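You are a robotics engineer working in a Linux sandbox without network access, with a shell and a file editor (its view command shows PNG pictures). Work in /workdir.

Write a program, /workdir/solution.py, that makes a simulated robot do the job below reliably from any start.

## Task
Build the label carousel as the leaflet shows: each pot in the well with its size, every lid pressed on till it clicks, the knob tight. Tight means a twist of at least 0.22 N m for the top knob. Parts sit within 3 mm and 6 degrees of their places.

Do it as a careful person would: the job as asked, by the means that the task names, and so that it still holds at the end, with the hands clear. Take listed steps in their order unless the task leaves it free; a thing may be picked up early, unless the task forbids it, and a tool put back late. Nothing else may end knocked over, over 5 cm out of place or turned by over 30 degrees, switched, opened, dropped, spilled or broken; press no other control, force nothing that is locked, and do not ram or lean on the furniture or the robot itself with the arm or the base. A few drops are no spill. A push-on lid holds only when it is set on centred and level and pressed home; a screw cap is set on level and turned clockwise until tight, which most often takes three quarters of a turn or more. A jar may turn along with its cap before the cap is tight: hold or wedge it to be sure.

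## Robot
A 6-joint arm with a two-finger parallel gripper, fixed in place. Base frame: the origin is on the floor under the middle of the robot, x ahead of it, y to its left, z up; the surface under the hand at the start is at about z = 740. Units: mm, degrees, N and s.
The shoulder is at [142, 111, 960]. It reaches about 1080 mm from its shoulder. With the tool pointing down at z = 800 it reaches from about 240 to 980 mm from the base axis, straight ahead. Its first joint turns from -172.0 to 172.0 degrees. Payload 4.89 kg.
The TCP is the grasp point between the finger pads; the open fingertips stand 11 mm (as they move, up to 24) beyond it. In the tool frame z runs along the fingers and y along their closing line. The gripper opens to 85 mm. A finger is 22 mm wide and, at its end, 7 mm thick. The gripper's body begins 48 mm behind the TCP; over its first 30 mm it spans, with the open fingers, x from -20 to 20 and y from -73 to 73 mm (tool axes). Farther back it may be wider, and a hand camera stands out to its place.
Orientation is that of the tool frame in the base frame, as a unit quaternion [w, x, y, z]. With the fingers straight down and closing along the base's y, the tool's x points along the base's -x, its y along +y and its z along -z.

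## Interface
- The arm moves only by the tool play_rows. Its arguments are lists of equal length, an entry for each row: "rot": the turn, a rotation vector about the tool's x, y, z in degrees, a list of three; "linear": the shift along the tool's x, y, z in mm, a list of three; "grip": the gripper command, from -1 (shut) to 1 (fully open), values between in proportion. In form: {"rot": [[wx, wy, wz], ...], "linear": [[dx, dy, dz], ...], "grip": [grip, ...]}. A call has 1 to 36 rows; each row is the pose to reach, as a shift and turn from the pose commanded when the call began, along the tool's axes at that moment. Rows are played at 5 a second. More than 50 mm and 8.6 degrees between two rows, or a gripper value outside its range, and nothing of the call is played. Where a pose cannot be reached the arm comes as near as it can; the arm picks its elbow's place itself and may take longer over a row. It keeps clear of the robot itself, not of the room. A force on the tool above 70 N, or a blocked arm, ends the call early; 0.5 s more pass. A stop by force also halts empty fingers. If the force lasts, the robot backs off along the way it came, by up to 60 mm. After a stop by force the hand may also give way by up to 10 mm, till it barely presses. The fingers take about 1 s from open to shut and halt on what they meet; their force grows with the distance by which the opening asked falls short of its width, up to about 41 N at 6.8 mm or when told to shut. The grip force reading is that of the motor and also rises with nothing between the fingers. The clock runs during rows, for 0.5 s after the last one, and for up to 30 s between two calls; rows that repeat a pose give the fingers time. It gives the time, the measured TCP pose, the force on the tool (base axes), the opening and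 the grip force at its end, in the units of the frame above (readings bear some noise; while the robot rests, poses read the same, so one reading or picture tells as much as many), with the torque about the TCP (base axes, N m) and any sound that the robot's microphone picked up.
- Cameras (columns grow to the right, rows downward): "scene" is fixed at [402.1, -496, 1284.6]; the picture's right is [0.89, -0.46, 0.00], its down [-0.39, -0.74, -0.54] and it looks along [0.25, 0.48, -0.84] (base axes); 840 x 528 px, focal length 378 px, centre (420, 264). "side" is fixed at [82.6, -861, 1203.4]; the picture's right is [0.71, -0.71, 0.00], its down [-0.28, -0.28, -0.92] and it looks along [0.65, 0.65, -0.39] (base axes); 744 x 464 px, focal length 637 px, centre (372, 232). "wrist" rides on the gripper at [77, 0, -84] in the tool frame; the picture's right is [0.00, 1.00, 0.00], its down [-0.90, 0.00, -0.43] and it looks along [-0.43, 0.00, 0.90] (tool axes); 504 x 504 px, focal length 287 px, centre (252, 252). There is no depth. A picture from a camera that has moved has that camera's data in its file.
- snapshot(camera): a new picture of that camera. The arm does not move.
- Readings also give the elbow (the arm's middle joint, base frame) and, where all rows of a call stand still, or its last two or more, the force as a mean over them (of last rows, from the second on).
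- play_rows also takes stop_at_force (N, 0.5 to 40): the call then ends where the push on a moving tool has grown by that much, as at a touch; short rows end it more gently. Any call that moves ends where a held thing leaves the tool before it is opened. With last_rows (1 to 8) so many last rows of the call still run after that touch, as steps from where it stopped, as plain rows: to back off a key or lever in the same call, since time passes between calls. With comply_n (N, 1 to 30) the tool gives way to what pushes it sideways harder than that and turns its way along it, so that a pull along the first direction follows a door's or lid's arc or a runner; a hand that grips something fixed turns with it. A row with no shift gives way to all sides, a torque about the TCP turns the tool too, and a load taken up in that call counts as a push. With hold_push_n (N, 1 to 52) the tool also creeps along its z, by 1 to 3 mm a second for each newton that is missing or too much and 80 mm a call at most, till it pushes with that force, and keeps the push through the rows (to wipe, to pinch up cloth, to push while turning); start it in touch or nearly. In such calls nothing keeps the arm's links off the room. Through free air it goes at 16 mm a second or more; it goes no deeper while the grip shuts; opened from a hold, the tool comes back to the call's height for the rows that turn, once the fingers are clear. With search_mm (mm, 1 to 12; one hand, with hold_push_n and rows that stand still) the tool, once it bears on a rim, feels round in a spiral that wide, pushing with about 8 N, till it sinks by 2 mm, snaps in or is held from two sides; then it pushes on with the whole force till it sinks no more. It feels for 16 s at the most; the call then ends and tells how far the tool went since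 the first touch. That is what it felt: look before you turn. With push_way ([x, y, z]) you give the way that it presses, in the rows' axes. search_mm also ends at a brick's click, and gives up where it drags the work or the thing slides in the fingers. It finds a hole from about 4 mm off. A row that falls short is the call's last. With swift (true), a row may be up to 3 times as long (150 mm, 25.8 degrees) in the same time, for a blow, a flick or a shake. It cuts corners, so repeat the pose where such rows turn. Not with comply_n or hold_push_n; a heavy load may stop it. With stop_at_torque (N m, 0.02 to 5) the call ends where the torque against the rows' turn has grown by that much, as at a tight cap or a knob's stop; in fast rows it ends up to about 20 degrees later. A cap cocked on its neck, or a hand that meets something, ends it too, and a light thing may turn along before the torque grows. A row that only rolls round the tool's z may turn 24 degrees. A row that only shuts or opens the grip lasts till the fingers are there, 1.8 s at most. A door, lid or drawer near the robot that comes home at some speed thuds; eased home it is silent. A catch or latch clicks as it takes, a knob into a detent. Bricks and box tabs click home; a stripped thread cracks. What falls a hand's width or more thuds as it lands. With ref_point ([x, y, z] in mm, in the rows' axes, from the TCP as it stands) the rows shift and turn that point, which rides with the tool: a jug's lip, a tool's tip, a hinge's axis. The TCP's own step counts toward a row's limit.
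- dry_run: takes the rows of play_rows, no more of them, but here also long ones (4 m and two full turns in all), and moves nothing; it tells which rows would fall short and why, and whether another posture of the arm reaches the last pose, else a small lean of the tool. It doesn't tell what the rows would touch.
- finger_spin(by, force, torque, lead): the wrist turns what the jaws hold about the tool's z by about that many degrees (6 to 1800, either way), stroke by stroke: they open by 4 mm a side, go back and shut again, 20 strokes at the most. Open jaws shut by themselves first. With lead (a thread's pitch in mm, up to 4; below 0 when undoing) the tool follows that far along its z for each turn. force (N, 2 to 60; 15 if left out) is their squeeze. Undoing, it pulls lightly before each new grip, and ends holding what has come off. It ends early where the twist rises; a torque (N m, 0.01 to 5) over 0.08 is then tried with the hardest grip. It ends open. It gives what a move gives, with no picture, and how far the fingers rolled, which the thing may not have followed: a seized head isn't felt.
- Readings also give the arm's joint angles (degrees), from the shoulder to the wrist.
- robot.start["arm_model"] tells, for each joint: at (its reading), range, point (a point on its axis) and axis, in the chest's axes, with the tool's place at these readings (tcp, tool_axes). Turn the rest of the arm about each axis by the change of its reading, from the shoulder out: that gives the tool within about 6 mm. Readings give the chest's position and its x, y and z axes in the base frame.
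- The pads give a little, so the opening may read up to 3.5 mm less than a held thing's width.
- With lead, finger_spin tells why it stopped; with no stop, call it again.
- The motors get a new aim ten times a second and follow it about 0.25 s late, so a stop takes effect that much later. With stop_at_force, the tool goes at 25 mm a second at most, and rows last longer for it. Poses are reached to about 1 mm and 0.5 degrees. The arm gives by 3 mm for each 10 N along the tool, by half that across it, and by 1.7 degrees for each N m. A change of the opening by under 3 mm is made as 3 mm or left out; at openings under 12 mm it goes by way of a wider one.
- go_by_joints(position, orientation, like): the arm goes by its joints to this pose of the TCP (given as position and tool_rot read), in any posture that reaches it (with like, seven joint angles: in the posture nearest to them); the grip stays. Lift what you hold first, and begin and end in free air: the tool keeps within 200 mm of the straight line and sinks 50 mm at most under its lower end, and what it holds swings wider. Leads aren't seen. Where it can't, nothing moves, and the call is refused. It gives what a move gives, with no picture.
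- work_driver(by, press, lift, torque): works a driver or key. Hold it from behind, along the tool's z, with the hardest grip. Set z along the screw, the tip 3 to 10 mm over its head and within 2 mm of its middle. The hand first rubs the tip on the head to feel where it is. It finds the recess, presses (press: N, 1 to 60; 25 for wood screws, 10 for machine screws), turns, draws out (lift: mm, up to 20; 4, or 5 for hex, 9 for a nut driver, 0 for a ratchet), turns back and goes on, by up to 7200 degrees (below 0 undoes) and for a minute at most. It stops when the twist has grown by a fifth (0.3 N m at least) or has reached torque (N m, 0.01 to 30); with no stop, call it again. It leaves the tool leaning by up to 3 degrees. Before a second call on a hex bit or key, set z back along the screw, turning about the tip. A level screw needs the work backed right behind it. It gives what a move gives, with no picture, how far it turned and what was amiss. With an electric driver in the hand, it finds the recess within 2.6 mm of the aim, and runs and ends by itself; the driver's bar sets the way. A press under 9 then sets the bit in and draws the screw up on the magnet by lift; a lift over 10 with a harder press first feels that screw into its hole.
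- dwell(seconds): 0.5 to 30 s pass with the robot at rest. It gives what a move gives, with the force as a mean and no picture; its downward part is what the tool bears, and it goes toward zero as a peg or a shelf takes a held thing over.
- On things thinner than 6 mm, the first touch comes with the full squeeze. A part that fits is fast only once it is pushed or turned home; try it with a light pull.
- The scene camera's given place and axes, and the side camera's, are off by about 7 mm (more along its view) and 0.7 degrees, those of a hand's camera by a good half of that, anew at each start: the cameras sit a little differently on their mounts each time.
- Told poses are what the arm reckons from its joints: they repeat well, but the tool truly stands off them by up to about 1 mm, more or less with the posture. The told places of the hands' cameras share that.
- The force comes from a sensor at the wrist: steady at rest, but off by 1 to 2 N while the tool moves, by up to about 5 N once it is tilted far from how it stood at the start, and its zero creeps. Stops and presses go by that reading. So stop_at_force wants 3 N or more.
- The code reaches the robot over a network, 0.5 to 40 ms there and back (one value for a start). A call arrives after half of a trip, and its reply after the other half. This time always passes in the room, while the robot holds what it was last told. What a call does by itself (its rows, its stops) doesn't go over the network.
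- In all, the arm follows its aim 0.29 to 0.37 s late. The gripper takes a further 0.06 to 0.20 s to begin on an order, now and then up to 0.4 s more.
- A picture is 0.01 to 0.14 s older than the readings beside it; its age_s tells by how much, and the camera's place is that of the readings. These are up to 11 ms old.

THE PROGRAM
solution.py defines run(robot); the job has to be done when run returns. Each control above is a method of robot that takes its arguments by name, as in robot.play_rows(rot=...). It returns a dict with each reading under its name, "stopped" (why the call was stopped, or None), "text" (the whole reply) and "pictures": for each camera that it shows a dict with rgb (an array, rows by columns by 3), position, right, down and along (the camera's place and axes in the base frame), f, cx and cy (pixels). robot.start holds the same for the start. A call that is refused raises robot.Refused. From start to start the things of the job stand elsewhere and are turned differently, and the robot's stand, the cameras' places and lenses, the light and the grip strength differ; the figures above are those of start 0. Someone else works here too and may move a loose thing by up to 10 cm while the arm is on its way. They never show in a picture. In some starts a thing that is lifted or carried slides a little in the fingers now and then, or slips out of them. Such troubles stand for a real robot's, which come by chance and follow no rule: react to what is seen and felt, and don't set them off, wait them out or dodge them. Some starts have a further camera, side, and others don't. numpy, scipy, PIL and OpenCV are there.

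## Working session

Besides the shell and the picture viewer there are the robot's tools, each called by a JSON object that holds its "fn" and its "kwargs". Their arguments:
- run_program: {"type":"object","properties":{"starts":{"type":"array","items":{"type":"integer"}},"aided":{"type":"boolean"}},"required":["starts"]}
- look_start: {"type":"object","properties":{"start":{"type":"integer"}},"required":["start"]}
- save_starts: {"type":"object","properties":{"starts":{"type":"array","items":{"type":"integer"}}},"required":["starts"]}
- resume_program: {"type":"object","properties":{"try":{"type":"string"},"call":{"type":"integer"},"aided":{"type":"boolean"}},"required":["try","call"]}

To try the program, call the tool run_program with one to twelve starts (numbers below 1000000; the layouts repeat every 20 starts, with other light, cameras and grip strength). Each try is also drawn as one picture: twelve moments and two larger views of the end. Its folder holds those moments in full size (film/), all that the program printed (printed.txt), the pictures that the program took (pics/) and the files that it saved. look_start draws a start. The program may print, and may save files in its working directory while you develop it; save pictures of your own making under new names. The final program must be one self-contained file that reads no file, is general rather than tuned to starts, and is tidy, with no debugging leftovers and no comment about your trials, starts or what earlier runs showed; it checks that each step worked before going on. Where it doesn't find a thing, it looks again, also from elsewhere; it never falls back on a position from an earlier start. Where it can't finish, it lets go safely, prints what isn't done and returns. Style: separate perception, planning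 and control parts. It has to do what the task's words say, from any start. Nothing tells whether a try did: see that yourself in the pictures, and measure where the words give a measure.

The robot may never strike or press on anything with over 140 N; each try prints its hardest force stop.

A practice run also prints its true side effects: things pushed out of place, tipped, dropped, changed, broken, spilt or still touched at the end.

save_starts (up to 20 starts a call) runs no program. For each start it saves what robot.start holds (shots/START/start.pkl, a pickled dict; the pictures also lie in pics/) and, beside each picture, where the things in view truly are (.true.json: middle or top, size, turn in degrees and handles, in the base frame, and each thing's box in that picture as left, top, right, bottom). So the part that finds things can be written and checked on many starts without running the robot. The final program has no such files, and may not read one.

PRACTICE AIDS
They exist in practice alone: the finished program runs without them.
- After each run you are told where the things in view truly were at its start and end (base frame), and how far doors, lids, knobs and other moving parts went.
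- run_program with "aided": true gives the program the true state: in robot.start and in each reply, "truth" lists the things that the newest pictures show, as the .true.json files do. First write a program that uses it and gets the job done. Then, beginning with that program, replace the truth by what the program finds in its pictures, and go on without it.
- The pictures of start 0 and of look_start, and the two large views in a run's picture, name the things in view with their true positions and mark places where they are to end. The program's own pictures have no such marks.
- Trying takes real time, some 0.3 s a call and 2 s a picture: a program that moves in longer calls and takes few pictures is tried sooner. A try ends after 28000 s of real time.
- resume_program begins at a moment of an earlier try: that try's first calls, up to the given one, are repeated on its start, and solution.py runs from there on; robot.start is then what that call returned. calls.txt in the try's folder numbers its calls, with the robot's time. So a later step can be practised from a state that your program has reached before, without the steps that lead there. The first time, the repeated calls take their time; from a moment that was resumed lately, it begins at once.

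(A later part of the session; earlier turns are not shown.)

```bash
cd /workdir; cat src/e_job.py
```

```text
# ======================================================================================
# THE JOB
# ======================================================================================

ATTEMPTS = 7
KNOB_TWIST = 0.36


class Unfinished(Exception):
    """The job cannot be taken any further."""


class Builder:
    def __init__(self, robot):
        self.arm, self.eyes, self.bench = Arm(robot), Eyes(robot), Bench()
        self.calibrated = False
        self.held = None    # the part in the fingers
        self.hold = None    # its pose in the hand's frame
        self.sighted = None  # that pose as the pictures show it
        self.vacated = []   # places where parts have stood
        self.closed = set()  # colours of the pots whose lids have clicked

    # ---------------------------------------------------------------- moving and looking

    def travel(self, goal):
        load = self.held.solids(self.hold) if self.held else ()
        openings = (self.arm.gap,) if self.held else np.linspace(self.arm.gap, self.arm.opening, 5)
        shape = np.unique(np.vstack([hand_shape(opening, load) for opening in openings]).round(), axis=0)
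        route = plan_route(self.arm.aim, goal, shape, self.bench.obstacles(self.held), self.bench.foot)
        self.arm.move(*route, stride=CAREFUL if self.held else QUICK)

    def picture(self):
        picture = self.eyes.hand_picture(self.arm.pose, self.arm.gap)
        if self.held is not None:
            self.held.pose = compose(picture.hand_pose(), self.hold)
        return picture

    def look_from(self, view):
        self.travel(view)
        return self.picture()

    def spot_foot(self):
        """A first, rough sighting of the foot: by the fixed cameras, else by turning the hand camera."""
        def pictures():
            yield from self.eyes.fixed_pictures()
            start = self.arm.aim
            for turn in (0.0, -70.0, 70.0, 140.0):
                self.arm.move(pitched(turned_to(start, arm_heading(start) + turn), -20.0))
                yield self.picture()

        for picture in pictures():
            sighting = find_plate(picture, FOOT_OUTLINE, FOOT_PLATE, TABLE_Z, ARM_AXIS, 1000.0, foot_solids)
            if sighting is not None and sighting.support > FAIR_SUPPORT:
                return pose_at([*sighting.pose[:2], TABLE_Z], sighting.pose[3])
        raise Setback("the foot is not to be seen")

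    def find_foot(self):
        """Finds the foot, and with it how the hand camera sits on its mount."""
        self.eyes.forget_calibration()
        self.bench.foot = self.spot_foot()
        first = self.look_from(view_of(self.bench.foot, self.bench.foot[3], 260.0))
        if not self.bench.search_carousel(first):
            raise Setback("the foot is not where it was seen")
        pictures = [first] + [self.look_from(view) for view in calibration_views(self.bench.foot)]
        sighting = self.eyes.calibrate(pictures, self.bench.foot)
        if min(fit([p], FOOT_OUTLINE, sighting.pose, (0.3, 0.3, 0, 0, 0, 0), foot_solids(sighting.pose), (2,)).support
               for p in pictures) < FAIR_SUPPORT:
            raise Setback("the pictures of the foot do not agree")
        self.bench.foot, self.calibrated = sighting.pose, True

    def survey(self):
        for view in survey_views(self.bench.foot):
            picture = self.look_from(view)
            self.bench.update(picture)
            if self.bench.lid_tray is None:
                self.bench.find_lid_tray(picture)
            if all(part.pose is not None for part in self.bench.parts):
                return

    def find_carousel(self):
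        if self.held is None:
            self.arm.opening = FULL_OPENING
        for turn, height in ((0.0, 170.0), (-50.0, 230.0), (50.0, 230.0)):
            top = raised(self.bench.foot, self.bench.top_plate()[2])
            picture = self.look_from(view_of(top, top[3] + turn, height))
            if self.bench.track_carousel(picture) or self.bench.search_carousel(picture):
                return
        raise Setback("the carousel is not to be seen")

    def sightings(self, part):
        """Looks for a part from ever new places; gives each picture that shows it."""
        bench = self.bench
        for view in search_views(bench.foot if part.pose is None else part.pose, bench.foot):
            picture = self.look_from(view)
            part.sure = False
            bench.update(picture)
            if not part.sure:
                bench.search_fallen(picture, part)
            if part.sure:
                yield picture

    # ---------------------------------------------------------------- taking and setting down

    def pick(self, part, wanted_turn):
        """Takes a part between the fingers, without lifting it yet."""
        failed_turns = []
        for overview in self.sightings(part):
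            grasp = self.hover_over(part, overview, wanted_turn, failed_turns)
            if grasp is None:
                continue
            if self.close_on(part, grasp):
                return
            failed_turns.append(grasp.pose[3])
            self.arm.set_opening(grasp.opening)
            self.arm.move(grasp.hover)
        raise Setback(f"the {part} could not be {'taken' if failed_turns else 'found'}")

    def hover_over(self, part, overview, wanted_turn, failed_turns):
        """Looks at a part from just over it; gives the grasp that fits what is seen there, or None."""
        for _ in range(3):
            planned_for = part.pose
            grasp = plan_grasp(part, self.bench.obstacles(part), wanted_turn, failed_turns)
            if grasp is None:
                return None
            self.arm.opening = grasp.opening
            too_flat = tilt_of(grasp.pose) > 35.0
            view = view_of(part.pose, grasp.pose[3], 70.0) if too_flat else grasp.hover
            if not self.bench.measure([overview, self.look_from(view)], part):
                return None
            change = part.pose - planned_for
            if np.all(np.abs(change) < (3.0, 3.0, 4.0, 3.0, 2.0, 2.0)):
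                shift = change * (1, 1, 1, 0, 0, 0)
                if too_flat:
                    self.travel(grasp.hover + shift)
                return Grasp(grasp.pose + shift, grasp.opening, grasp.hover + shift)
        return None

    def close_fingers(self, part, *corners):
        """Goes down round a part and grips it; True if the fingers find its width."""
        if self.arm.feel_to(*corners, stride=SLOW):
            return False
        self.arm.set_opening(2 * part.kind.radius - part.kind.squeeze)
        return self.arm.grips(part)

    def close_on(self, part, grasp):
        if not self.close_fingers(part, grasp.hover, grasp.pose):
            return False
        picture = self.picture()
        hand = picture.hand_pose()
        settled = fit([picture], part.outline, part.pose, part.spread(3), reaches=(8, 4, 2))
        if settled.support > FAIR_SUPPORT:
            part.pose = settled.pose
        if part.kind is not TIER:
            part.pose = turned_to(part.pose, hand[3])
        self.held, self.hold = part, compose(inverse(hand), part.pose)
        self.sighted = pose_in_hand(picture, part, self.hold).pose
        if tilt_of(part.pose) == 0.0 and part.pose[2] <= self.bench.table + TRAY_FLOOR:
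            self.vacated.append(part.pose)
        return True

    def holds(self):
        return self.held is not None and self.arm.grips(self.held)

    def require_hold(self):
        if not self.holds():
            raise Setback(f"the {self.held} has slipped out")

    def check_hold(self, picture):
        """Looks at the held part; True if it has slid in the fingers."""
        self.require_hold()
        sighting = pose_in_hand(picture, self.held, self.sighted)
        if sighting.support < 0.35 or shift_in_picture(picture.in_hand(), self.held.outline, self.sighted, sighting.pose) < 1.3:
            return False
        self.hold, self.sighted = self.hold + sighting.pose - self.sighted, sighting.pose
        return True

    def hand_for(self, pose):
        return compose(pose, inverse(self.hold))

    def height_over(self, pose):
        return compose(self.arm.pose, self.hold)[2] - pose[2]

    def bring_over(self, seat, height):
        """Carries the held part over a seat on the carousel, till a look shows that neither has moved."""
        for _ in range(4):
            foot = self.bench.foot
            picture = self.look_from(self.hand_for(raised(compose(foot, seat), height)))
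            slid = self.check_hold(picture)
            if self.held.kind is not TIER and not self.bench.track_carousel(picture):
                self.find_carousel()
                self.travel(self.hand_for(raised(compose(self.bench.foot, seat), height)))
            if not slid and level_distance(foot, self.bench.foot) < 2.0:
                return

    def lower_onto(self, pose, tolerance, feel_round):
        """Lowers the held part till it bears; True if that is at the height of the pose."""
        if not self.arm.bear_down(raised(self.hand_for(pose), -8.0)):
            return False
        self.require_hold()
        if feel_round and tolerance < self.height_over(pose):
            self.arm.push(8.0, 5, search_mm=3)
        return self.height_over(pose) < tolerance

    def release(self):
        part, self.held = self.held, None
        part.pose = compose(self.arm.pose, self.hold)
        self.arm.set_opening(2 * (part.kind.radius + part.kind.slack))
        self.arm.move(raised(self.arm.aim, part.kind.height - part.kind.grip_height + 12.0))

    def put_aside(self):
        part = self.held
        part.pose = compose(self.arm.pose, self.hold)
        place = spare_place(part, self.vacated, self.bench.obstacles(part))
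        if place is None:
            raise Unfinished(f"there is no room to put the {part} down")
        place = turned_to(place, part.pose[3])
        self.check_hold(self.look_from(self.hand_for(raised(place, 20.0))))
        self.arm.feel_to(self.hand_for(raised(place, -7.0)))
        self.release()
        part.pose = place

    def tip_over(self):
        """Lets a fallen part down on its edge, so that it drops towards upright."""
        arm, bench, part = self.arm, self.bench, self.held
        pose = plan_tipping(part, self.hold, bench.foot, bench.obstacles(part))
        if pose is None:
            raise Setback(f"there is no room to turn the {part} over")
        arm.move(within_reach(raised(arm.aim, 45.0)), stride=CAREFUL)
        self.travel(raised(pose, 45.0))
        arm.move(raised(pose, 12.0), stride=CAREFUL)
        self.require_hold()
        if not arm.feel_to(raised(pose, -14.0)):
            raise Setback(f"there is nothing to set the {part} down on")
        middle = compose(compose(arm.pose, self.hold), pose_at(part.height / 2 * UP))
        self.held, part.pose, part.upset, part.sure = None, pose_at([*middle[:2], bench.table]), UPRIGHT, False
        arm.set_opening(arm.gap + 2 * part.kind.slack)
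        arm.move(raised(arm.aim, 60.0), stride=CAREFUL)

    def take(self, part, turn):
        """Picks a part so that it sits straight in the hand.

        One that has fallen over is first stood up, and one at the edge of the reach is first brought nearer.
        """
        for _ in range(4):
            self.pick(part, turn)
            if part.upset:
                self.tip_over()
            elif tilt_of(self.hold) > 8.0:
                self.put_aside()
            else:
                return
        raise Setback(f"the {part} could not be taken upright")

    def touch_top(self, top):
        """Feels with the shut fingers for a top just under the hand; gives how much higher it is than expected."""
        touching = turned_to(raised(top, fingertip_depth(0.0)), self.arm.aim[3])
        self.arm.move(raised(touching, 12.0))
        self.arm.set_opening(0.0)
        self.arm.feel_to(raised(touching, -6.0))
        return self.arm.pose[2] - touching[2]

    def inspect(self, part, seat, height=90.0):
        """Looks at a part that was set in, and books it as built in if it sits right."""
        bench = self.bench
        for turn in (0.0, -40.0, 40.0):
            picture = self.look_from(view_of(compose(bench.foot, seat), bench.foot[3] + seat[3] + turn, height))
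            if part.kind is not TIER:
                bench.track_carousel(picture)
            place, solids = compose(bench.foot, seat), bench.solids(part, sure_only=True)
            sighting = fit([picture], part.outline, place, part.spread(3, 3, 4), solids, (6, 3, 2))
            if sighting.support > FAIR_SUPPORT and abs(sighting.pose[2] - place[2]) < 3.0 and tilt_of(sighting.pose) < 5.0:
                upright = fit([picture], part.outline, pose_at([*sighting.pose[:2], place[2]], sighting.pose[3]),
                              part.spread(2), solids, (3, 2)).pose
                if level_distance(upright, place) < 3.0:
                    part.pose, part.sure, part.seat = upright, True, compose(inverse(bench.foot), upright)
                    return
        raise Setback(f"the {part} does not sit in its place")

    # ---------------------------------------------------------------- the leaflet's steps

    @staticmethod
    def well_seat(colour):
        """A well in the foot's frame, turned as the hand has to be to clear the post or the knob."""
        if colour in LOWER_WELLS:
            return pose_at(well_offset(LOWER_WELLS.index(colour)) + FOOT_PLATE * UP)
        index = UPPER_WELLS.index(colour)
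        return pose_at(well_offset(index) + (TIER_SEAT + TIER_PLATE) * UP, -45.0 if index % 2 else 45.0)

    def set_in(self, part, seat, hover, tolerance):
        self.take(part, self.bench.foot[3] + seat[3])
        for attempt in range(3):
            self.bring_over(seat, hover)
            if self.lower_onto(compose(self.bench.foot, seat), tolerance, feel_round=attempt > 0):
                return
        raise Setback(f"the {part} does not go in")

    def set_pot(self, colour):
        pot, seat = self.bench.pots[colour], self.well_seat(colour)
        self.set_in(pot, seat, WELL_DEPTH + ROOM_BELOW, 4.5)
        self.release()
        self.inspect(pot, seat)

    def close_pot(self, colour):
        bench = self.bench
        if colour not in self.closed:
            lid = min((lid for lid in bench.lids if lid.seat is None),
                      key=lambda lid: (lid.sure, np.inf if lid.pose is None else level_distance(lid.pose, ARM_AXIS)))
            seat = turned_to(raised(bench.pots[colour].seat, LID_SEAT), self.well_seat(colour)[3])
            self.arm.heard = ""
            self.set_in(lid, seat, 20.0, 4.0)
            self.release()
            if not self.press_lid(compose(bench.foot, seat)):
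                lid.sure = False
                raise Setback("the lid did not click")
            lid.pose, lid.seat = compose(bench.foot, seat), seat
            self.closed.add(colour)
        self.find_carousel()

    def press_lid(self, place):
        """Presses on a lid with the shut fingers, harder each time; True once it has clicked."""
        arm = self.arm
        self.touch_top(raised(place, LID.height))
        for force in (28.0, 40.0, 52.0):
            arm.push(force, 6)
            if "snap" in arm.heard:
                break
        arm.move(raised(arm.aim, 15.0))
        return "snap" in arm.heard

    def set_tier(self):
        seat = pose_at(TIER_SEAT * UP)
        self.set_in(self.bench.tier, seat, STUD_TOP - TIER_SEAT + ROOM_BELOW, 2.5)
        self.release()
        self.inspect(self.bench.tier, seat, 150.0)

    def set_collar(self):
        seat = pose_at(COLLAR_SEAT * UP)
        self.set_in(self.bench.collar, seat, STUD_TOP - COLLAR_SEAT + ROOM_BELOW, 3.0)
        self.release()
        self.inspect(self.bench.collar, seat)

    def screw_knob(self):
        bench, arm, knob = self.bench, self.arm, self.bench.knob
        if knob.seat is None:
            self.set_in(knob, pose_at(STUD_TOP * UP), 14.0, 2.5)
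            self.held, knob.seat = None, pose_at(KNOB_SEAT * UP)
            arm.roll_down(150.0)
        else:
            self.grip_knob()
        tight = any(arm.spin(720, KNOB_TWIST) for _ in range(6))
        too_high = self.touch_top(raised(compose(bench.foot, knob.seat), KNOB.height))
        arm.move(raised(arm.aim, 15.0))
        if not tight or abs(too_high) > 3.0:
            raise Setback("the knob is not tight on the collar")
        self.find_carousel()

    def grip_knob(self):
        """Takes hold of the knob again where it sits on the stud."""
        knob = self.bench.knob
        knob.pose = compose(self.bench.foot, raised(knob.seat, 3.0))
        grasp = grasp_pose(knob, knob.pose[3], 0.0)
        self.arm.opening = 2 * (KNOB.radius + KNOB.slack)
        self.travel(raised(grasp, 35.0))
        if not self.close_fingers(knob, grasp):
            knob.seat, knob.sure = None, False
            raise Setback("the knob is not on the stud")

    def recover(self):
        """Brings the hand up and empties it, and looks whether the carousel still stands where it did."""
        arm, part = self.arm, self.held
        if part is not None and not self.holds():
            part.pose = pose_at([*compose(arm.pose, self.hold)[:2], self.bench.table])
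            part.sure, self.held = False, None
        if self.held is not None:
            self.put_aside()
        if self.calibrated:
            self.find_carousel()

    def persist(self, name, step):
        for attempt in range(ATTEMPTS):
            try:
                if attempt:
                    self.recover()
                return step()
            except Setback as setback:
                print(f"{name}: {setback}")
        raise Unfinished(f"{ATTEMPTS} attempts failed")

    def steps(self):
        def pots_and_lids(colours):
            return ([(f"{colour} pot", partial(self.set_pot, colour)) for colour in colours]
                    + [(f"lid of the {colour} pot", partial(self.close_pot, colour)) for colour in colours])
        return ([("finding the foot", self.find_foot), ("finding the parts", self.survey)]
                + pots_and_lids(("blue", "green", "red", "yellow"))
                + [("upper tier", self.set_tier), ("collar", self.set_collar), ("knob", self.screw_knob)]
                + pots_and_lids(("pink", "purple", "teal", "orange")))

    def withdraw(self):
        """Puts down what is held and takes the hand well clear."""
        if self.held is not None:
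            self.recover()
        self.arm.move(within_reach(raised(self.arm.aim, max(TABLE_Z + 260.0 - self.arm.aim[2], 0.0))))


def run(robot):
    builder = Builder(robot)
    steps = builder.steps()
    try:
        while steps:
            builder.persist(*steps[0])
            steps.pop(0)
    except (Unfinished, robot.Refused) as reason:
        print(f"Stopped: {reason}. Not done: {', '.join(name for name, _ in steps)}.")
    else:
        print("The carousel is built.")
    try:
        builder.withdraw()
    except (Setback, Unfinished, robot.Refused) as reason:
        print(f"The hand could not withdraw: {reason}.")
```

```bash
cd /workdir; cat src/b_perception.py
```

```text
# ======================================================================================
# PERCEPTION
# ======================================================================================

ALL_ROUND, NEAR_SIDE, FAR_SIDE = 0, 1, -1
FAINTEST_EDGE = 0.07
FAIR_SUPPORT, GOOD_SUPPORT = 0.5, 0.68

# An upright cylinder that hides what lies behind it and is in the fingers' way.
Solid = namedtuple("Solid", "x y radius bottom top")
Sighting = namedtuple("Sighting", "pose support")
Match = namedtuple("Match", "index pixels normals expected")


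class Outline:
    """Points on the edges that a part shows, each with the ways out of the part and along the edge.

    Across each edge one channel of the picture falls.
    """

    def __init__(self, *edges):
        self.points, self.outward, self.along, self.falling, self.side, self.channel = (
            np.concatenate(column) for column in zip(*edges))

    @staticmethod
    def edge(points, outward, axis, falling, side, channel):
        outward, falling = np.broadcast_to(outward, points.shape), np.broadcast_to(falling, points.shape)
        return (points, outward, np.cross(axis, outward), falling,
                np.full(len(points), side), np.full(len(points), channel, dtype="U8"))

    @staticmethod
    def ring(radius, height, channel, fall=1, side=ALL_ROUND, centre=(0.0, 0.0, 0.0), count=48):
        """A level circle; the channel falls outward (fall=1) or inward (fall=-1)."""
        outward = unit((np.arange(count) + 0.5) * 360.0 / count)
        return Outline.edge(centre + radius * outward + height * UP, outward, UP, fall * outward, side, channel)


def pot_outlines(colour):
    def band(bottom, top):
        return (Outline.ring(22.85, bottom, colour, 1, NEAR_SIDE, count=64),
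                Outline.ring(22.9, top, colour, -1, NEAR_SIDE, count=64))

    outward = np.roll(unit(np.arange(0.0, 360.0, 6.0)), 1, axis=1)
    lying_band = [Outline.edge(POT.radius * (UP + outward) + (BAND_TOP - BAND_BOTTOM) / 2 * way, outward, AHEAD, way,
                               NEAR_SIDE, colour) for way in (AHEAD, -AHEAD)]
    return {UPRIGHT: Outline(*band(BAND_BOTTOM, BAND_TOP), Outline.ring(22.0, 35.2, "light", -1, NEAR_SIDE)),
            UPSIDE_DOWN: Outline(*band(POT.height - BAND_TOP, POT.height - BAND_BOTTOM)),
            ON_SIDE: Outline(*lying_band)}


def wells_outline(colours, plate):
    rings = []
    for index, colour in enumerate(colours):
        rings += [Outline.ring(27.5, plate + 7.2, colour, 1, ALL_ROUND, well_offset(index)),
                  Outline.ring(26.7, plate, colour, 1, NEAR_SIDE, well_offset(index))]
    return Outline(*rings)


def tray_outline(count=24):
    sides = []
    for outward, (half_depth, half_width) in zip(unit(np.arange(4) * 90.0), 2 * [TRAY_HALF_SIZE, TRAY_HALF_SIZE[::-1]]):
        along = np.linspace(-0.92, 0.92, count)[:, None] * half_width * np.cross(UP, outward)
        sides.append(Outline.edge(half_depth * outward + along + TRAY_RIM * UP, outward, UP, -outward, ALL_ROUND, "light"))
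    return Outline(*sides)


def disc_outline(plate):
    return Outline(Outline.ring(PLATE_RADIUS, plate - 2.0, "light", -1, count=40))


LID_OUTLINES = {
    UPRIGHT: Outline(Outline.ring(25.9, 9.7, "light", 1, FAR_SIDE, count=64), Outline.ring(17.6, 10.5, "light", -1),
                     Outline.ring(25.7, -0.3, "light", 1, NEAR_SIDE, count=32)),
    UPSIDE_DOWN: Outline(Outline.ring(26.2, 10.0, "light"), Outline.ring(23.8, 10.0, "light", -1),
                         Outline.ring(17.6, 1.0, "light", -1, FAR_SIDE, count=96))}
COLLAR_OUTLINE = Outline(Outline.ring(13.5, 9.0, "brass"), Outline.ring(4.5, 9.0, "brass", -1, NEAR_SIDE, count=20))
KNOB_OUTLINE = Outline(Outline.ring(16.9, 19.3, "light", -1, FAR_SIDE, count=64),
                       Outline.ring(16.85, 0.9, "light", -1, NEAR_SIDE, count=64))
FOOT_OUTLINE = wells_outline(LOWER_WELLS, FOOT_PLATE)
TIER_OUTLINE = wells_outline(UPPER_WELLS, TIER_PLATE)
TRAY_OUTLINE = tray_outline()


class Lens:
    """What the program learns of a camera: its colour cast and how it truly sits on its mount."""

    def __init__(self):
        self.gains = None
        self.mount = np.zeros(6)


def neutral_gains(rgb):
    """Gains that make the greater part of a picture (table, walls) a middle grey."""
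    pixels = rgb[::4, ::4].reshape(-1, 3).astype(np.float32) + 1.0
    brightness = pixels.mean(axis=1, keepdims=True)
    lit = brightness[:, 0] >= np.percentile(brightness, 35)
    return 0.5 / (np.median(pixels[lit] / brightness[lit], axis=0) * np.median(brightness[lit]))


def camera_pose(data):
    """The told place and axes of the camera that took a picture."""
    axes = Rotation.from_matrix(np.array([data["right"], data["down"], data["along"]]).T).as_matrix()
    return np.array(data["position"], float), axes


class Picture:
    def __init__(self, data, lens, on_hand=None, opening=None):
        """For the hand camera, on_hand is its place and axes in the hand's frame."""
        self.raw, self.lens, self.on_hand, self.opening = data["rgb"], lens, on_hand, opening
        self.told_eye, self.told_axes = camera_pose(data)
        self.focal, self.centre = float(data["f"]), np.array([data["cx"], data["cy"]]) - 0.5
        self.size = np.array(self.raw.shape[1::-1])
        self._images = {}

    def in_hand(self):
        """The same picture, with the hand's frame in place of the base frame."""
        twin = copy(self)
        twin.told_eye, twin.told_axes = self.on_hand
        return twin

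    def hand_pose(self):
        axes = self.told_axes @ self.on_hand[1].T
        return pose_from(self.told_eye - axes @ self.on_hand[0], axes)

    def camera(self):
        mount = self.lens.mount
        return self.told_eye + self.told_axes @ mount[:3], self.told_axes @ turn_by(mount[3:])

    def project(self, points):
        eye, axes = self.camera()
        local = (points - eye.astype(points.dtype)) @ axes.astype(points.dtype)
        return local[..., :2] / np.maximum(local[..., 2:], 1.0) * self.focal + self.centre.astype(points.dtype)

    def on_level(self, pixels, z):
        """Where the rays of these pixels meet a level plane."""
        eye, axes = self.camera()
        rays = np.column_stack([(pixels - self.centre) / self.focal, np.ones(len(pixels))]) @ axes.T
        return eye + rays * (z - eye[2]) / np.minimum(rays[:, 2:], -1e-3)

    def image(self, name):
        """A channel: "light", "ambient", "hsv", "free" or the amount of one of the COLOURS."""
        if name not in self._images:
            self._images[name] = self._make_image(name)
        return self._images[name]

    def _make_image(self, name):
        if name == "free":
            return self._free_of_hand()
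        if name == "ambient":
            return cv2.GaussianBlur(self.image("hsv")[..., 2], (0, 0), 2.5) + 0.1
        if name in COLOURS:
            hue, saturation, value = cv2.split(self.image("hsv"))
            middle, width, _ = COLOURS[name]
            return saturation * value * np.clip(2.0 - 1.3 * np.abs(wrap(hue - middle)) / width, 0.0, 1.0)
        gains = neutral_gains(self.raw) if self.lens.gains is None else self.lens.gains
        rgb = cv2.GaussianBlur(self.raw.astype(np.float32), (0, 0), 0.6) * gains.astype(np.float32)
        return rgb.mean(axis=2) if name == "light" else cv2.cvtColor(rgb, cv2.COLOR_RGB2HSV)

    def _free_of_hand(self):
        free = np.ones(self.raw.shape[:2], np.uint8)
        if self.on_hand is not None:
            half, tip = self.opening / 2, -fingertip_depth(self.opening)
            pad = [(x, y, z) for x in (-12.0, 12.0) for y, z in
                   ((half - 0.5, tip - 1), (half + 8.5, tip - 1), (half - 0.5, tip + 40), (half + 17, tip + 36))]
            links = [(x, y, z) for x in (-20.0, 20.0) for y, z in
                     ((half + 3, tip + 40), (half + 30, tip + 36), (5.0, 68.0), (75.0, 68.0))]
            palm = [(x, y, z) for x in (-33.0, 30.0) for y in (0.0, 45.0) for z in (58.0, 80.0)]
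            for corners in (pad, links, palm):
                for side in (1, -1):
                    pixels = self.in_hand().project(np.array(corners) * [1, side, 1])
                    cv2.fillConvexPoly(free, cv2.convexHull(np.round(pixels).astype(np.int32)), 0)
        free[:3] = free[-3:] = free[:, :3] = free[:, -3:] = 0
        return free

    def sample(self, name, pixels, interpolation=cv2.INTER_LINEAR):
        """Values of a channel at a table (rows x columns x 2) of pixel positions."""
        return cv2.remap(self.image(name), pixels.astype(np.float32), None, interpolation)

    def is_free(self, pixels):
        return self.sample("free", pixels, cv2.INTER_NEAREST) > 0


def hidden(points, eye, solids):
    """Which points lie behind one of the solids, seen from an eye above them; a solid's own rim shows."""
    result = np.zeros(points.shape[:-1], bool)
    ray = eye - points
    run = np.maximum(ray[..., 0] ** 2 + ray[..., 1] ** 2, 1e-9)
    for solid in solids:
        first = np.maximum((solid.bottom - points[..., 2]) / ray[..., 2], 0.0)
        last = (solid.top - 2.5 - points[..., 2]) / ray[..., 2]
        dx, dy = solid.x - points[..., 0], solid.y - points[..., 1]
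        nearest = np.clip((dx * ray[..., 0] + dy * ray[..., 1]) / run, first, last)
        miss = np.hypot(nearest * ray[..., 0] - dx, nearest * ray[..., 1] - dy)
        result |= (last > first) & (miss < solid.radius - 0.8)
    return result


def facing(outline, points, outward, eye):
    """Which points of an outline lie on the side of the part on which they show."""
    ray = eye - points
    return (outline.side == ALL_ROUND) | (outline.side * np.sum(ray * outward, axis=-1) > 0)


def contrast_scores(picture, outline, places, turn=0.0, solids=(), stride=1):
    """For the upright part at each place, how well the picture shows its edges: 1 at best."""
    eye, _ = picture.camera()
    axes = turn_by([0, 0, turn])
    total, seen, wanted = np.zeros((3, len(places)))
    places = places.astype(np.float32)[:, None]
    step = np.linalg.norm(places - eye, axis=-1, keepdims=True).astype(np.float32) * (2.0 / picture.focal)
    for name in np.unique(outline.channel):
        index = np.flatnonzero(outline.channel == name)[::stride]
        outward = (outline.outward[index] @ axes.T).astype(np.float32)
        points = places + (outline.points[index] @ axes.T).astype(np.float32)
        across = step * (outline.falling[index] @ axes.T).astype(np.float32)
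        high, low = picture.project(points - across), picture.project(points + across)
        towards = np.sum((eye.astype(np.float32) - points) * outward, axis=-1)
        shown = (outline.side[index] == ALL_ROUND) | (outline.side[index] * towards > 0)
        shown &= ~hidden(points, eye, solids)
        usable = shown & picture.is_free(low)
        contrast = (picture.sample(name, high) - picture.sample(name, low)) / (picture.sample("ambient", high) + 1e-3)
        total += np.sum(np.clip(contrast / 0.2, -1.0, 1.0) * usable, axis=1)
        seen += usable.sum(axis=1)
        wanted += shown.sum(axis=1)
    return total / np.maximum(np.maximum(seen, 0.7 * wanted), 0.2 * len(outline.points) / stride)


def likely_places(picture, outline, z, count, near=None, within=400.0, apart=15.0):
    """The places on a level at which the picture best shows the upright part."""
    height = outline.points[:, 2].mean()
    columns, rows = np.meshgrid(np.arange(0, picture.size[0], 2.5), np.arange(0, picture.size[1], 2.5))
    places = picture.on_level(np.column_stack([columns.ravel(), rows.ravel()]), z + height) - height * UP
    centre = picture.camera()[0] if near is None else near
    places = places[np.hypot(*(places - centre[:3])[:, :2].T) < within]
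    if len(places) == 0:
        return []
    chunks = np.array_split(places, len(places) // 20000 + 1)
    rough = np.concatenate([contrast_scores(picture, outline, chunk, stride=5) for chunk in chunks])
    places = places[np.argsort(-rough)[:2500]]
    scores = contrast_scores(picture, outline, places)
    found = []
    while len(found) < count and scores.max() > 0.25:
        found.append(places[np.argmax(scores)])
        scores[np.hypot(*(places - found[-1])[:, :2].T) < apart] = -1.0
    return found


def match_edges(picture, outline, pose, reach, solids):
    """Looks for each visible point's edge along its normal, up to reach pixels away."""
    eye, _ = picture.camera()
    axes = axes_of(pose)
    points, outward = pose[:3] + outline.points @ axes.T, outline.outward @ axes.T
    pixels = picture.project(points)
    along, falling = (picture.project(points + 0.1 * way @ axes.T) - pixels for way in (outline.along, outline.falling))
    normals = along[:, ::-1] * [1, -1] / np.maximum(np.linalg.norm(along, axis=1, keepdims=True), 1e-9)
    normals *= np.sign(np.sum(normals * falling, axis=1, keepdims=True))
    shown = facing(outline, points, outward, eye) & ~hidden(points, eye, solids)
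    usable = shown & picture.is_free(pixels[:, None] + normals[:, None] * [[-2.0], [2.0]]).all(axis=1)

    offsets = np.arange(-reach - 1.5, reach + 1.51, 0.5)
    lines = pixels[:, None] + normals[:, None] * offsets[:, None]
    profiles = np.zeros(lines.shape[:2])
    for name in np.unique(outline.channel):
        profiles[outline.channel == name] = picture.sample(name, lines[outline.channel == name])
    drop = (profiles[:, :-4] - profiles[:, 4:]) / (picture.sample("ambient", pixels[:, None]) + 1e-3)
    before, here, after, offsets = drop[:, :-2], drop[:, 1:-1], drop[:, 2:], offsets[3:-3]
    peaks = (here >= before) & (here > after) & (here > FAINTEST_EDGE) & picture.is_free(lines[:, 3:-3])
    merit = peaks * np.minimum(here, 0.5) / (1.0 + (offsets / reach) ** 2)
    index = np.flatnonzero(usable & peaks.any(axis=1))
    best = merit[index].argmax(axis=1)
    before, here, after = before[index, best], here[index, best], after[index, best]
    shift = offsets[best] + 0.25 * (before - after) / (before - 2 * here + after)
    expected = max(usable.sum(), 0.5 * shown.sum(), 0.12 * len(shown))
    return Match(index, pixels[index] + normals[index] * shift[:, None], normals[index], expected)


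def edge_errors(picture, outline, pose, match):
    pixels = picture.project(pose[:3] + outline.points[match.index] @ axes_of(pose).T)
    return np.sum((pixels - match.pixels) * match.normals, axis=1)


def fit(pictures, outline, pose, spread, solids=(), reaches=(5, 3, 2), mount_spread=np.zeros(6)):
    """Fits a pose to the edges in the pictures.

    spread tells how far each number of the pose may be off (0: it is known). With mount_spread the
    camera's mount is fitted as well. The support is the share of the outline that was found.
    """
    lens = pictures[0].lens
    start, spread = np.r_[pose, lens.mount], np.r_[spread, mount_spread]
    free = spread > 0

    def unpack(steps):
        values = start.copy()
        values[free] += steps * spread[free]
        lens.mount = values[6:]
        return values[:6]

    def errors(steps, matches):
        trial = unpack(steps)
        return np.concatenate([edge_errors(p, outline, trial, m) for p, m in zip(pictures, matches)])

    def robust_errors(steps, matches, scale):
        e = errors(steps, matches)
        return np.r_[np.sign(e) * scale * np.sqrt(np.log1p((e / scale) ** 2)), steps]

    steps = np.zeros(free.sum())
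    for reach in reaches:
        matches = [match_edges(p, outline, unpack(steps), reach, solids) for p in pictures]
        steps = least_squares(robust_errors, steps, args=(matches, 0.3 * reach), method="lm", max_nfev=150,
                              xtol=1e-4, ftol=1e-4).x
    support = np.sum(np.abs(errors(steps, matches)) < 1.2) / sum(m.expected for m in matches)
    return Sighting(unpack(steps), float(support))


def on_pot_wall(picture, base, axes, heights):
    """Pixels of the side of a pot that is turned to the camera, as a column."""
    outward = unit(np.arange(0.0, 360.0, 6.0)) @ axes.T
    points = base + POT.radius * outward + heights[:, None, None] * axes[:, 2]
    ray, pixels = picture.camera()[0] - points, picture.project(points)
    shown = np.sum(ray * outward, axis=-1) > 0.12 * np.linalg.norm(ray, axis=-1)
    return pixels[shown & picture.is_free(pixels)][:, None]


def on_rings(picture, middle, axes, radii):
    """Pixels of circles round an axis, as a column."""
    pixels = picture.project(middle + np.array(radii)[:, None, None] * (unit(np.arange(0.0, 360.0, 15.0)) @ axes.T))
    return pixels[picture.is_free(pixels)][:, None]


def is_right_way_round(picture, base, axes):
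    """Whether the end of a pot that the camera sees is dark with labels if it is the mouth, and else plain grey.

    Where neither end shows, a pot is not believed to stand upside down.
    """
    ray = picture.camera()[0] - base - POT.height / 2 * axes[:, 2]
    towards = ray @ axes[:, 2] / np.linalg.norm(ray)
    end = on_rings(picture, base + POT.height * (towards > 0) * axes[:, 2], axes, (4.0, 8.0, 12.0, 16.0))
    wall = on_pot_wall(picture, base, axes, np.array([29.0, 31.0, 33.0] if towards > 0 else [0.5, 1.5, 2.5]))
    if abs(towards) < 0.25 or min(len(end), len(wall)) < 20:
        return axes[2, 2] > -0.7
    dark = np.percentile(picture.sample("light", end), 25) < 0.75 * np.median(picture.sample("light", wall))
    return dark if towards > 0 else not dark and np.median(picture.sample("hsv", end)[..., 1]) < 0.35


def has_white_rim(picture, pose):
    """Whether a lid's rim is brighter than what shows through its window."""
    rim, window = (on_rings(picture, compose(pose, pose_at(LID.height * UP))[:3], axes_of(pose), radii)
                   for radii in ((21.0, 23.0), (5.0, 10.0)))
    return (min(len(rim), len(window)) > 0
            and np.median(picture.sample("light", rim)) > 1.03 * np.median(picture.sample("light", window)))


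def band_colour(picture, base, axes):
    """The name of the colour of a pot's band, or None where too little of it shows."""
    pixels = on_pot_wall(picture, base, axes, np.arange(10.0, 25.0, 2.0))
    if len(pixels) == 0:
        return None
    hsv = picture.sample("hsv", pixels, cv2.INTER_NEAREST)[:, 0]
    hsv = hsv[(hsv[:, 1] > 0.25) & (hsv[:, 2] > 0.08)]
    if len(hsv) < 20:
        return None
    middle = azimuth(unit(hsv[:, 0]).sum(axis=0))
    hue, saturation = middle + np.median(wrap(hsv[:, 0] - middle)), np.percentile(hsv[:, 1], 65)

    def difference(name):
        return np.hypot(wrap(hue - COLOURS[name][0]) / COLOURS[name][1], (saturation - COLOURS[name][2]) / 0.25)
    return min(LOWER_WELLS + UPPER_WELLS, key=difference)


def best_turned(picture, outline, places, turns, blockers=lambda pose: ()):
    """The pose near one of the places at which the picture best shows an outline that is not round, or None."""
    best, best_score = None, 0.18
    shifts = 4.0 * np.array([(x, y, 0) for x in range(-2, 3) for y in range(-2, 3)])
    for place in places:
        for turn in turns:
            scores = contrast_scores(picture, outline, place + shifts, turn, blockers(pose_at(place, turn)), 2)
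            if scores.max() > best_score:
                best, best_score = pose_at(place + shifts[scores.argmax()], wrap(turn)), scores.max()
    return best


def likely_lying_poses(picture, outline, colour, z):
    """For each patch of a colour, the two opposite poses of a pot on its side that match it best."""
    coloured = (picture.image(colour) > 0.2 * picture.image("ambient")).astype(np.uint8)
    _, _, sizes, middles = cv2.connectedComponentsWithStats(cv2.morphologyEx(coloured, cv2.MORPH_CLOSE, np.ones((5, 5))))
    areas = sizes[1:, cv2.CC_STAT_AREA]
    places = picture.on_level(middles[1:][(areas > 150) & (areas > 0.1 * areas.max(initial=0))], z + 40.0) - 40.0 * UP
    poses = [best_turned(picture, outline, [place], np.arange(0.0, 180.0, 10.0)) for place in places]
    return [turned_to(pose, pose[3] + turn) for pose in poses if pose is not None for turn in (0.0, 180.0)]


def find_plate(picture, outline, plate, z, near=None, within=400.0, blockers=lambda pose: ()):
    """The best sighting of the foot or the tier: its disc gives the place, its wells the turn."""
    places = likely_places(picture, disc_outline(plate), z, 6, near, within, apart=25.0)
    best = best_turned(picture, outline, places, np.arange(0.0, 360.0, 5.0), blockers)
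    if best is None:
        return None
    return fit([picture], outline, best, (8, 8, 4, 5, 0, 0), blockers(best), reaches=(6, 4, 2, 2))
```

```bash
cd /workdir; cat src/b_world.py src/d_control.py
```

```text
def cylinder(pose, radius, bottom, top, offset=(0.0, 0.0, 0.0)):
    """The solid round a piece of a part, which may be tilted."""
    x, y, z = pose[:3] + axes_of(pose) @ (np.asarray(offset) + (bottom + top) / 2 * UP)
    half = (top - bottom) / 2 + radius * np.sin(np.radians(min(tilt_of(pose), 90.0)))
    return Solid(x, y, radius, z - half, z + half)


def plate_solids(pose, plate):
    return [cylinder(pose, PLATE_RADIUS, 0.0, plate)] + [
        cylinder(pose, WELL_RADIUS, plate, plate + WELL_DEPTH, well_offset(index)) for index in range(4)]


def foot_solids(pose):
    return plate_solids(pose, FOOT_PLATE) + [cylinder(pose, 12.5, 0.0, TIER_SEAT), cylinder(pose, 6.0, 0.0, STUD_TOP)]


@dataclass(eq=False)
class Part:
    kind: Kind
    outlines: dict           # for each way in which it can rest
    colour: str = ""
    pose: np.ndarray = None  # where it was last seen or felt
    upset: float = UPRIGHT
    sure: bool = False       # it has not been missed there since
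    seat: np.ndarray = None  # its pose in the foot's frame, once it is built in

    def __str__(self):
        return f"{self.colour} {self.kind.name}".strip()

    @property
    def outline(self):
        return self.outlines[self.upset]

    @property
    def height(self):
        return 2 * self.kind.radius if self.upset == ON_SIDE else self.kind.height

    @property
    def has_turn(self):
        return self.kind is TIER or self.upset == ON_SIDE

    def own_frame(self, pose):
        """The middle of the part's own underside and its own axes, however it rests."""
        base = {UPRIGHT: 0.0 * UP, UPSIDE_DOWN: self.height * UP,
                ON_SIDE: (BAND_BOTTOM + BAND_TOP) / 2 * AHEAD + self.kind.radius * UP}[self.upset]
        return pose[:3] + axes_of(pose) @ base, axes_of(pose) @ turn_by([0, -self.upset, 0])

    def solids(self, pose):
        body = [cylinder(pose, self.kind.radius + 6.0 * (self.upset == ON_SIDE), 0.0, self.height)]
        return body + plate_solids(pose, TIER_PLATE) if self.kind is TIER else body

    def spread(self, level, height=0.0, tilt=0.0):
        """How far its pose may be off, for a fit; the roll of a pot on its side does not show."""
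        tilt *= self.upset != ON_SIDE
        return level, level, height, level * self.has_turn, tilt, tilt


class Bench:
    """Where the things are, as far as the pictures have shown."""

    def __init__(self):
        self.foot = None
        self.lid_tray = None
        self.pots = {colour: Part(POT, pot_outlines(colour), colour) for colour in LOWER_WELLS + UPPER_WELLS}
        self.lids = [Part(LID, LID_OUTLINES) for _ in self.pots]
        self.tier = Part(TIER, {UPRIGHT: TIER_OUTLINE})
        self.collar = Part(COLLAR, {UPRIGHT: COLLAR_OUTLINE})
        self.knob = Part(KNOB, {UPRIGHT: KNOB_OUTLINE})
        self.parts = [self.tier, *self.pots.values(), *self.lids, self.collar, self.knob]

    @property
    def table(self):
        return self.foot[2]

    def loose(self):
        return [part for part in self.parts if part.seat is None]

    def carousel_solids(self, foot, without=None):
        built = [part for part in self.parts if part.seat is not None and part is not without]
        return foot_solids(foot) + [solid for part in built for solid in part.solids(compose(foot, part.seat))]

    def solids(self, without=None, sure_only=False):
        known = [part for part in self.loose() if part.pose is not None and part is not without]
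        return self.carousel_solids(self.foot, without) + [
            solid for part in known if part.sure or not sure_only for solid in part.solids(part.pose)]

    def obstacles(self, without=None):
        if self.lid_tray is None:
            return self.solids(without)
        rim = self.lid_tray[:3] + (TRAY_OUTLINE.points - 2.5 * TRAY_OUTLINE.outward) @ axes_of(self.lid_tray).T
        return self.solids(without) + [Solid(x, y, 3.0, self.table, z + 2.0) for x, y, z in rim]

    def move_foot(self, pose):
        self.foot = pose
        for part in self.parts:
            if part.seat is not None:
                part.pose = compose(pose, part.seat)

    def top_plate(self):
        """Outline, thickness and height over the table of the carousel's uppermost plate."""
        if self.tier.seat is None:
            return FOOT_OUTLINE, FOOT_PLATE, 0.0
        return TIER_OUTLINE, TIER_PLATE, self.tier.seat[2]

    def track_carousel(self, picture):
        """Follows a small shift of the carousel; False if it does not show where it stood."""
        outline, _, height = self.top_plate()
        sighting = fit([picture], outline, raised(self.foot, height), (2, 2, 0, 2, 0, 0), self.solids(sure_only=True))
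        if sighting.support < 0.45:
            return False
        if level_distance(sighting.pose, self.foot) > 1.0 or abs(wrap(sighting.pose[3] - self.foot[3])) > 0.8:
            self.move_foot(raised(sighting.pose, -height))
        return True

    def search_carousel(self, picture):
        outline, plate, height = self.top_plate()
        sighting = find_plate(picture, outline, plate, self.table + height, self.foot, 250.0,
                              lambda pose: self.carousel_solids(raised(pose, -height)))
        if sighting is None or sighting.support < FAIR_SUPPORT:
            return False
        self.move_foot(pose_at([*sighting.pose[:2], self.table], sighting.pose[3]))
        return True

    def shown_share(self, picture, part, pose):
        """How much of its outline a part at this pose would show in the picture."""
        eye, axes = picture.camera()[0], axes_of(pose)
        points = pose[:3] + part.outline.points @ axes.T
        points = points[facing(part.outline, points, part.outline.outward @ axes.T, eye)]
        if len(points) == 0:
            return 0.0
        free = picture.is_free(picture.project(points)[:, None])[:, 0]
        return np.mean(free & ~hidden(points, eye, self.solids(part, sure_only=True)))

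    def in_view(self, picture, part):
        """Whether a part would show well in the picture if it were where it was last seen."""
        eye = picture.camera()[0]
        if part.kind is POT and level_distance(eye, part.pose) < 0.22 * (eye[2] - part.pose[2]):
            return False
        return self.shown_share(picture, part, part.pose) > 0.65

    def update(self, picture):
        """Checks the loose parts in view, and looks for those that are missing."""
        for part in self.loose():
            if part.pose is not None and self.in_view(picture, part):
                sighting = fit([picture], part.outline, part.pose, part.spread(3), self.solids(part, sure_only=True))
                part.sure = sighting.support > FAIR_SUPPORT and self.is_plausible(picture, part, sighting.pose)
                if part.sure:
                    part.pose = sighting.pose
        for part in sorted(self.loose(), key=lambda part: part.pose is not None):
            if not part.sure and part.upset == UPRIGHT:
                sighting = self.search(picture, part, [self.table + TRAY_FLOOR * (part.kind is not TIER)])
                if sighting is not None:
                    part.pose, part.sure = sighting.pose, True

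    def search(self, picture, part, levels, height=2.0, tilt=0.0):
        """Looks for a part anywhere on these levels; it may be off them by a height and a tilt."""
        if part.kind is TIER:
            found = [find_plate(picture, TIER_OUTLINE, TIER_PLATE, z) for z in levels]
            poses = [sighting.pose for sighting in found if sighting is not None]
        elif part.upset == ON_SIDE:
            poses = [pose for z in levels for pose in likely_lying_poses(picture, part.outline, part.colour, z)]
        else:
            poses = [pose_at(place) for z in levels for place in likely_places(picture, part.outline, z, 12)]
        solids = self.solids(part, sure_only=True)
        sightings = [fit([picture], part.outline, pose, part.spread(5, height, tilt), solids, (4, 3, 2))
                     for pose in poses if part.kind is POT or not self.is_explained(picture, part, pose)]
        return max((s for s in sightings if s.support > GOOD_SUPPORT and self.is_plausible(picture, part, s.pose)),
                   key=lambda s: s.support, default=None)

    def search_fallen(self, picture, part):
        """Looks for a part that may rest on other things, tilted, on its side or upside down."""
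        levels = self.table + np.array([2.0, 16.0, 28.0, 42.0, 54.0, 72.0, 84.0, 100.0, 112.0])
        found = {}
        for part.upset in part.outlines:
            sighting = self.search(picture, part, levels, 7.0, 10.0)
            if sighting is not None:
                found[part.upset] = sighting
        part.upset = max(found, key=lambda upset: found[upset].support, default=UPRIGHT)
        if found:
            part.pose, part.sure = found[part.upset].pose, True

    def is_explained(self, picture, part, pose):
        """Whether another part shows at that spot of the picture and could be mistaken for this one."""
        alike = (POT, LID) if part.kind is KNOB else (part.kind,)
        eye, top = picture.camera()[0], raised(pose, part.height)[:3]
        ray = (top - eye) / np.linalg.norm(top - eye)
        return any(np.linalg.norm(np.cross(raised(other.pose, other.height)[:3] - eye, ray)) < 0.8 * other.kind.radius
                   for other in self.parts if other is not part and other.sure and other.kind in alike)

    def can_rest_at(self, part, pose):
        """Whether a part at this pose would be borne by something and be inside nothing."""
        middle, solids = raised(pose, part.height / 2), self.solids(part, sure_only=True)
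        if any(level_distance(middle, s) < s.radius and s.bottom < middle[2] < s.top - 6.0 for s in solids):
            return False
        tops = [s.top for s in solids if level_distance(middle, s) < s.radius + part.kind.radius]
        return self.table - 6.0 < pose[2] < max(tops, default=self.table + TRAY_FLOOR) + 10.0

    def is_plausible(self, picture, part, pose):
        if not self.can_rest_at(part, pose):
            return False
        if part.kind is POT:
            frame = part.own_frame(pose)
            return band_colour(picture, *frame) == part.colour and is_right_way_round(picture, *frame)
        if part.kind is LID and not has_white_rim(picture, pose):
            return False
        return self.shown_share(picture, part, pose) > 0.4 and not self.is_explained(picture, part, pose)

    def find_lid_tray(self, picture):
        contents = [part.pose for part in self.lids + [self.collar] if part.sure]
        if len(contents) < 5:
            return
        middle = np.median(contents, axis=0)
        sightings = [fit([picture], TRAY_OUTLINE, pose_at([*middle[:2], self.table], self.foot[3] + turn),
                         (8, 8, 0, 5, 0, 0), reaches=(10, 5, 2)) for turn in (-8, 0, 8)]
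        best = max(sightings, key=lambda s: s.support)
        if best.support > GOOD_SUPPORT:
            self.lid_tray = best.pose

    def settled(self, pose):
        """A fitted pose, put flat on the table or a tray's floor if it is all but there."""
        if tilt_of(pose) > 4.0:
            return pose
        level = min((self.table, self.table + TRAY_FLOOR), key=lambda z: abs(z - pose[2]))
        return pose_at([*pose[:2], level if abs(level - pose[2]) < 2.5 else pose[2]], pose[3])

    def measure(self, pictures, part):
        """Fits a loose part to pictures from different places; False if they do not agree on it."""
        solids = self.solids(part, sure_only=True)
        pose = fit(pictures, part.outline, part.pose, part.spread(4, 4, 5), solids, (8, 4, 2)).pose
        sighting = fit(pictures, part.outline, self.settled(pose), part.spread(2), solids, (3, 2))
        pose, support = fit(pictures[-1:], part.outline, sighting.pose, part.spread(1), solids, (2,))
        if part.upset == ON_SIDE and not is_right_way_round(pictures[-1], *part.own_frame(pose)):
            pose = turned_to(pose, wrap(pose[3] + 180.0))
        part.sure = support > FAIR_SUPPORT and (
            part.kind is not POT or is_right_way_round(pictures[-1], *part.own_frame(pose)))
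        if part.sure:
            part.pose = pose
        return part.sure


def pose_in_hand(picture, part, expected):
    """Fits a held part: it can slide along the pads and pitch between them."""
    spread = (5, 0.4, 5, 2 * part.has_turn, 0.5, 6)
    return fit([picture.in_hand()], part.outline, expected, spread, reaches=(12, 6, 3, 2))


def shift_in_picture(picture, outline, before, after):
    """By how many pixels an outline has moved between two poses."""
    first, second = (picture.project(pose[:3] + outline.points @ axes_of(pose).T) for pose in (before, after))
    return float(np.linalg.norm(second - first, axis=1).mean())


class Eyes:
    """Takes the pictures."""

    def __init__(self, robot):
        self.robot = robot
        self.lenses = {name: Lens() for name in robot.start["pictures"]}
        self.mounts = []

    def fixed_pictures(self):
        for name in self.lenses:
            if name != "wrist":
                yield Picture(self.robot.snapshot(camera=name)["pictures"][name], self.lenses[name])

    def hand_picture(self, hand, opening):
        data = self.robot.snapshot(camera="wrist")["pictures"]["wrist"]
        eye, axes = camera_pose(data)
        self.mounts.append(axes_of(hand).T @ np.column_stack([axes, eye - hand[:3]]))
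        mount = np.mean(self.mounts, axis=0)
        return Picture(data, self.lenses["wrist"], (mount[:, 3], Rotation.from_matrix(mount[:, :3]).as_matrix()), opening)

    def forget_calibration(self):
        self.lenses["wrist"] = Lens()

    def calibrate(self, pictures, foot):
        """Learns the hand camera's colour cast and true mount from pictures of the foot."""
        lens = self.lenses["wrist"]
        lens.gains = np.median([neutral_gains(picture.raw) for picture in pictures], axis=0)
        return fit(pictures, FOOT_OUTLINE, foot, (10, 10, 2, 5, 0, 0), foot_solids(foot), (12, 8, 4, 2, 2),
                   mount_spread=(4, 4, 4, 0.7, 0.7, 0.7))


# ======================================================================================
# CONTROL
# ======================================================================================

QUICK, CAREFUL, SLOW, GENTLE = 42.0, 25.0, 5.0, 2.2  # mm from row to row
ROWS_PER_CALL = 20
STIFFNESS = 2.0
TOUCH = 4.0


class Setback(Exception):
    """Something went wrong that another attempt may mend."""


class Arm:
    def __init__(self, robot):
        self.robot = robot
        self.reading = robot.start
        self.aim = self.pose
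        self.opening = self.gap
        self.heard = ""

    @property
    def pose(self):
        w, x, y, z = self.reading["tool_rot"]
        return unwound(pose_from(self.reading["position"], Rotation.from_quat([x, y, z, w]).as_matrix() @ POINTING_DOWN))

    @property
    def gap(self):
        return self.reading["finger_gap"]

    @property
    def lift(self):
        """The upward force on the hand."""
        return self.reading.get("mean force", self.reading["wrist_force"])[2]

    def grips(self, part):
        """Whether the fingers have halted at the width of a part; one on its side may lie askew between them."""
        excess = self.gap - 2 * part.kind.radius
        return self.gap > self.opening + 1.3 and -5.5 < excess < (12.0 if part.upset == ON_SIDE else 3.0)

    def accept(self, reading):
        self.reading = reading
        self.heard += " ".join(line for line in reading["text"].splitlines() if line.startswith("heard"))

    def play(self, poses, **options):
        """Plays poses as rows; tells why the call ended early, if it did."""
        axes = axes_of(self.aim) @ POINTING_DOWN
        self.accept(self.robot.play_rows(
            rot=[turn_vector(axes.T @ axes_of(pose) @ POINTING_DOWN).tolist() for pose in poses],
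            linear=[(axes.T @ (pose[:3] - self.aim[:3])).tolist() for pose in poses],
            grip=[float(np.clip(2 * self.opening / FULL_OPENING - 1, -1, 1))] * len(poses), **options))
        self.aim = self.pose if self.reading["stopped"] else poses[-1]
        return self.reading["stopped"]

    def follow(self, corners, stride, **options):
        poses, last = [], self.aim
        for corner in map(unwound, corners):
            if np.abs(corner - last).max() > 0.05:
                poses += steps_between(last, corner, stride) + [corner]
                last = corner
        poses.append(last)
        for rows in np.array_split(poses, -(-len(poses) // ROWS_PER_CALL)):
            if self.play(list(rows), **options):
                break
        return self.reading["stopped"]

    def move(self, *corners, stride=QUICK):
        """Moves through free air."""
        stopped = self.follow(corners, stride)
        if stopped:
            raise Setback(f"the move was stopped ({stopped})")
        error = self.pose - self.aim
        self.aim = self.aim + np.where(np.abs(error) > 2.0, 1.0, 0.3) * error

    def feel_to(self, *corners, stride=GENTLE):
        """Moves slowly; True if it ended at a touch."""
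        return bool(self.follow(corners, stride, stop_at_force=TOUCH))

    def bear_down(self, lowest):
        """Goes straight down until the hand bears on something for good; False if it meets nothing."""
        unloaded = self.lift
        for _ in range(4):
            if not self.feel_to(raised(lowest, self.aim[2] - lowest[2]), lowest):
                break
            self.play([raised(self.aim, -2.5)] * 2)
            if self.lift > unloaded + 2.0:
                self.play([raised(self.aim, 2.3)])
                return True
        return False

    def set_opening(self, opening):
        self.opening = opening
        self.play([self.aim])

    def push(self, force, rows, **options):
        """Presses down with a force, then eases off; gives the pose while it pressed."""
        unloaded = self.lift
        self.play([self.aim] * rows, hold_push_n=force, **options)
        pressed = self.aim = self.pose
        self.play([raised(pressed, max(self.lift - unloaded, 0.0) / STIFFNESS)] * 2)
        self.aim = self.pose
        return pressed

    def roll_down(self, by):
        """Turns the hand clockwise under a light push, to start a thread."""
        self.play(steps_between(self.aim, turned_to(self.aim, self.aim[3] - by), CAREFUL, 20.0), hold_push_n=4)
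        self.aim = self.pose

    def spin(self, by, torque):
        """Screws down what is between the fingers; True if the twist rose to the torque."""
        self.accept(self.robot.finger_spin(by=by, force=30, torque=torque, lead=THREAD_PITCH))
        self.aim, self.opening = self.pose, self.gap
        return "rose to the torque" in self.reading["text"]
```

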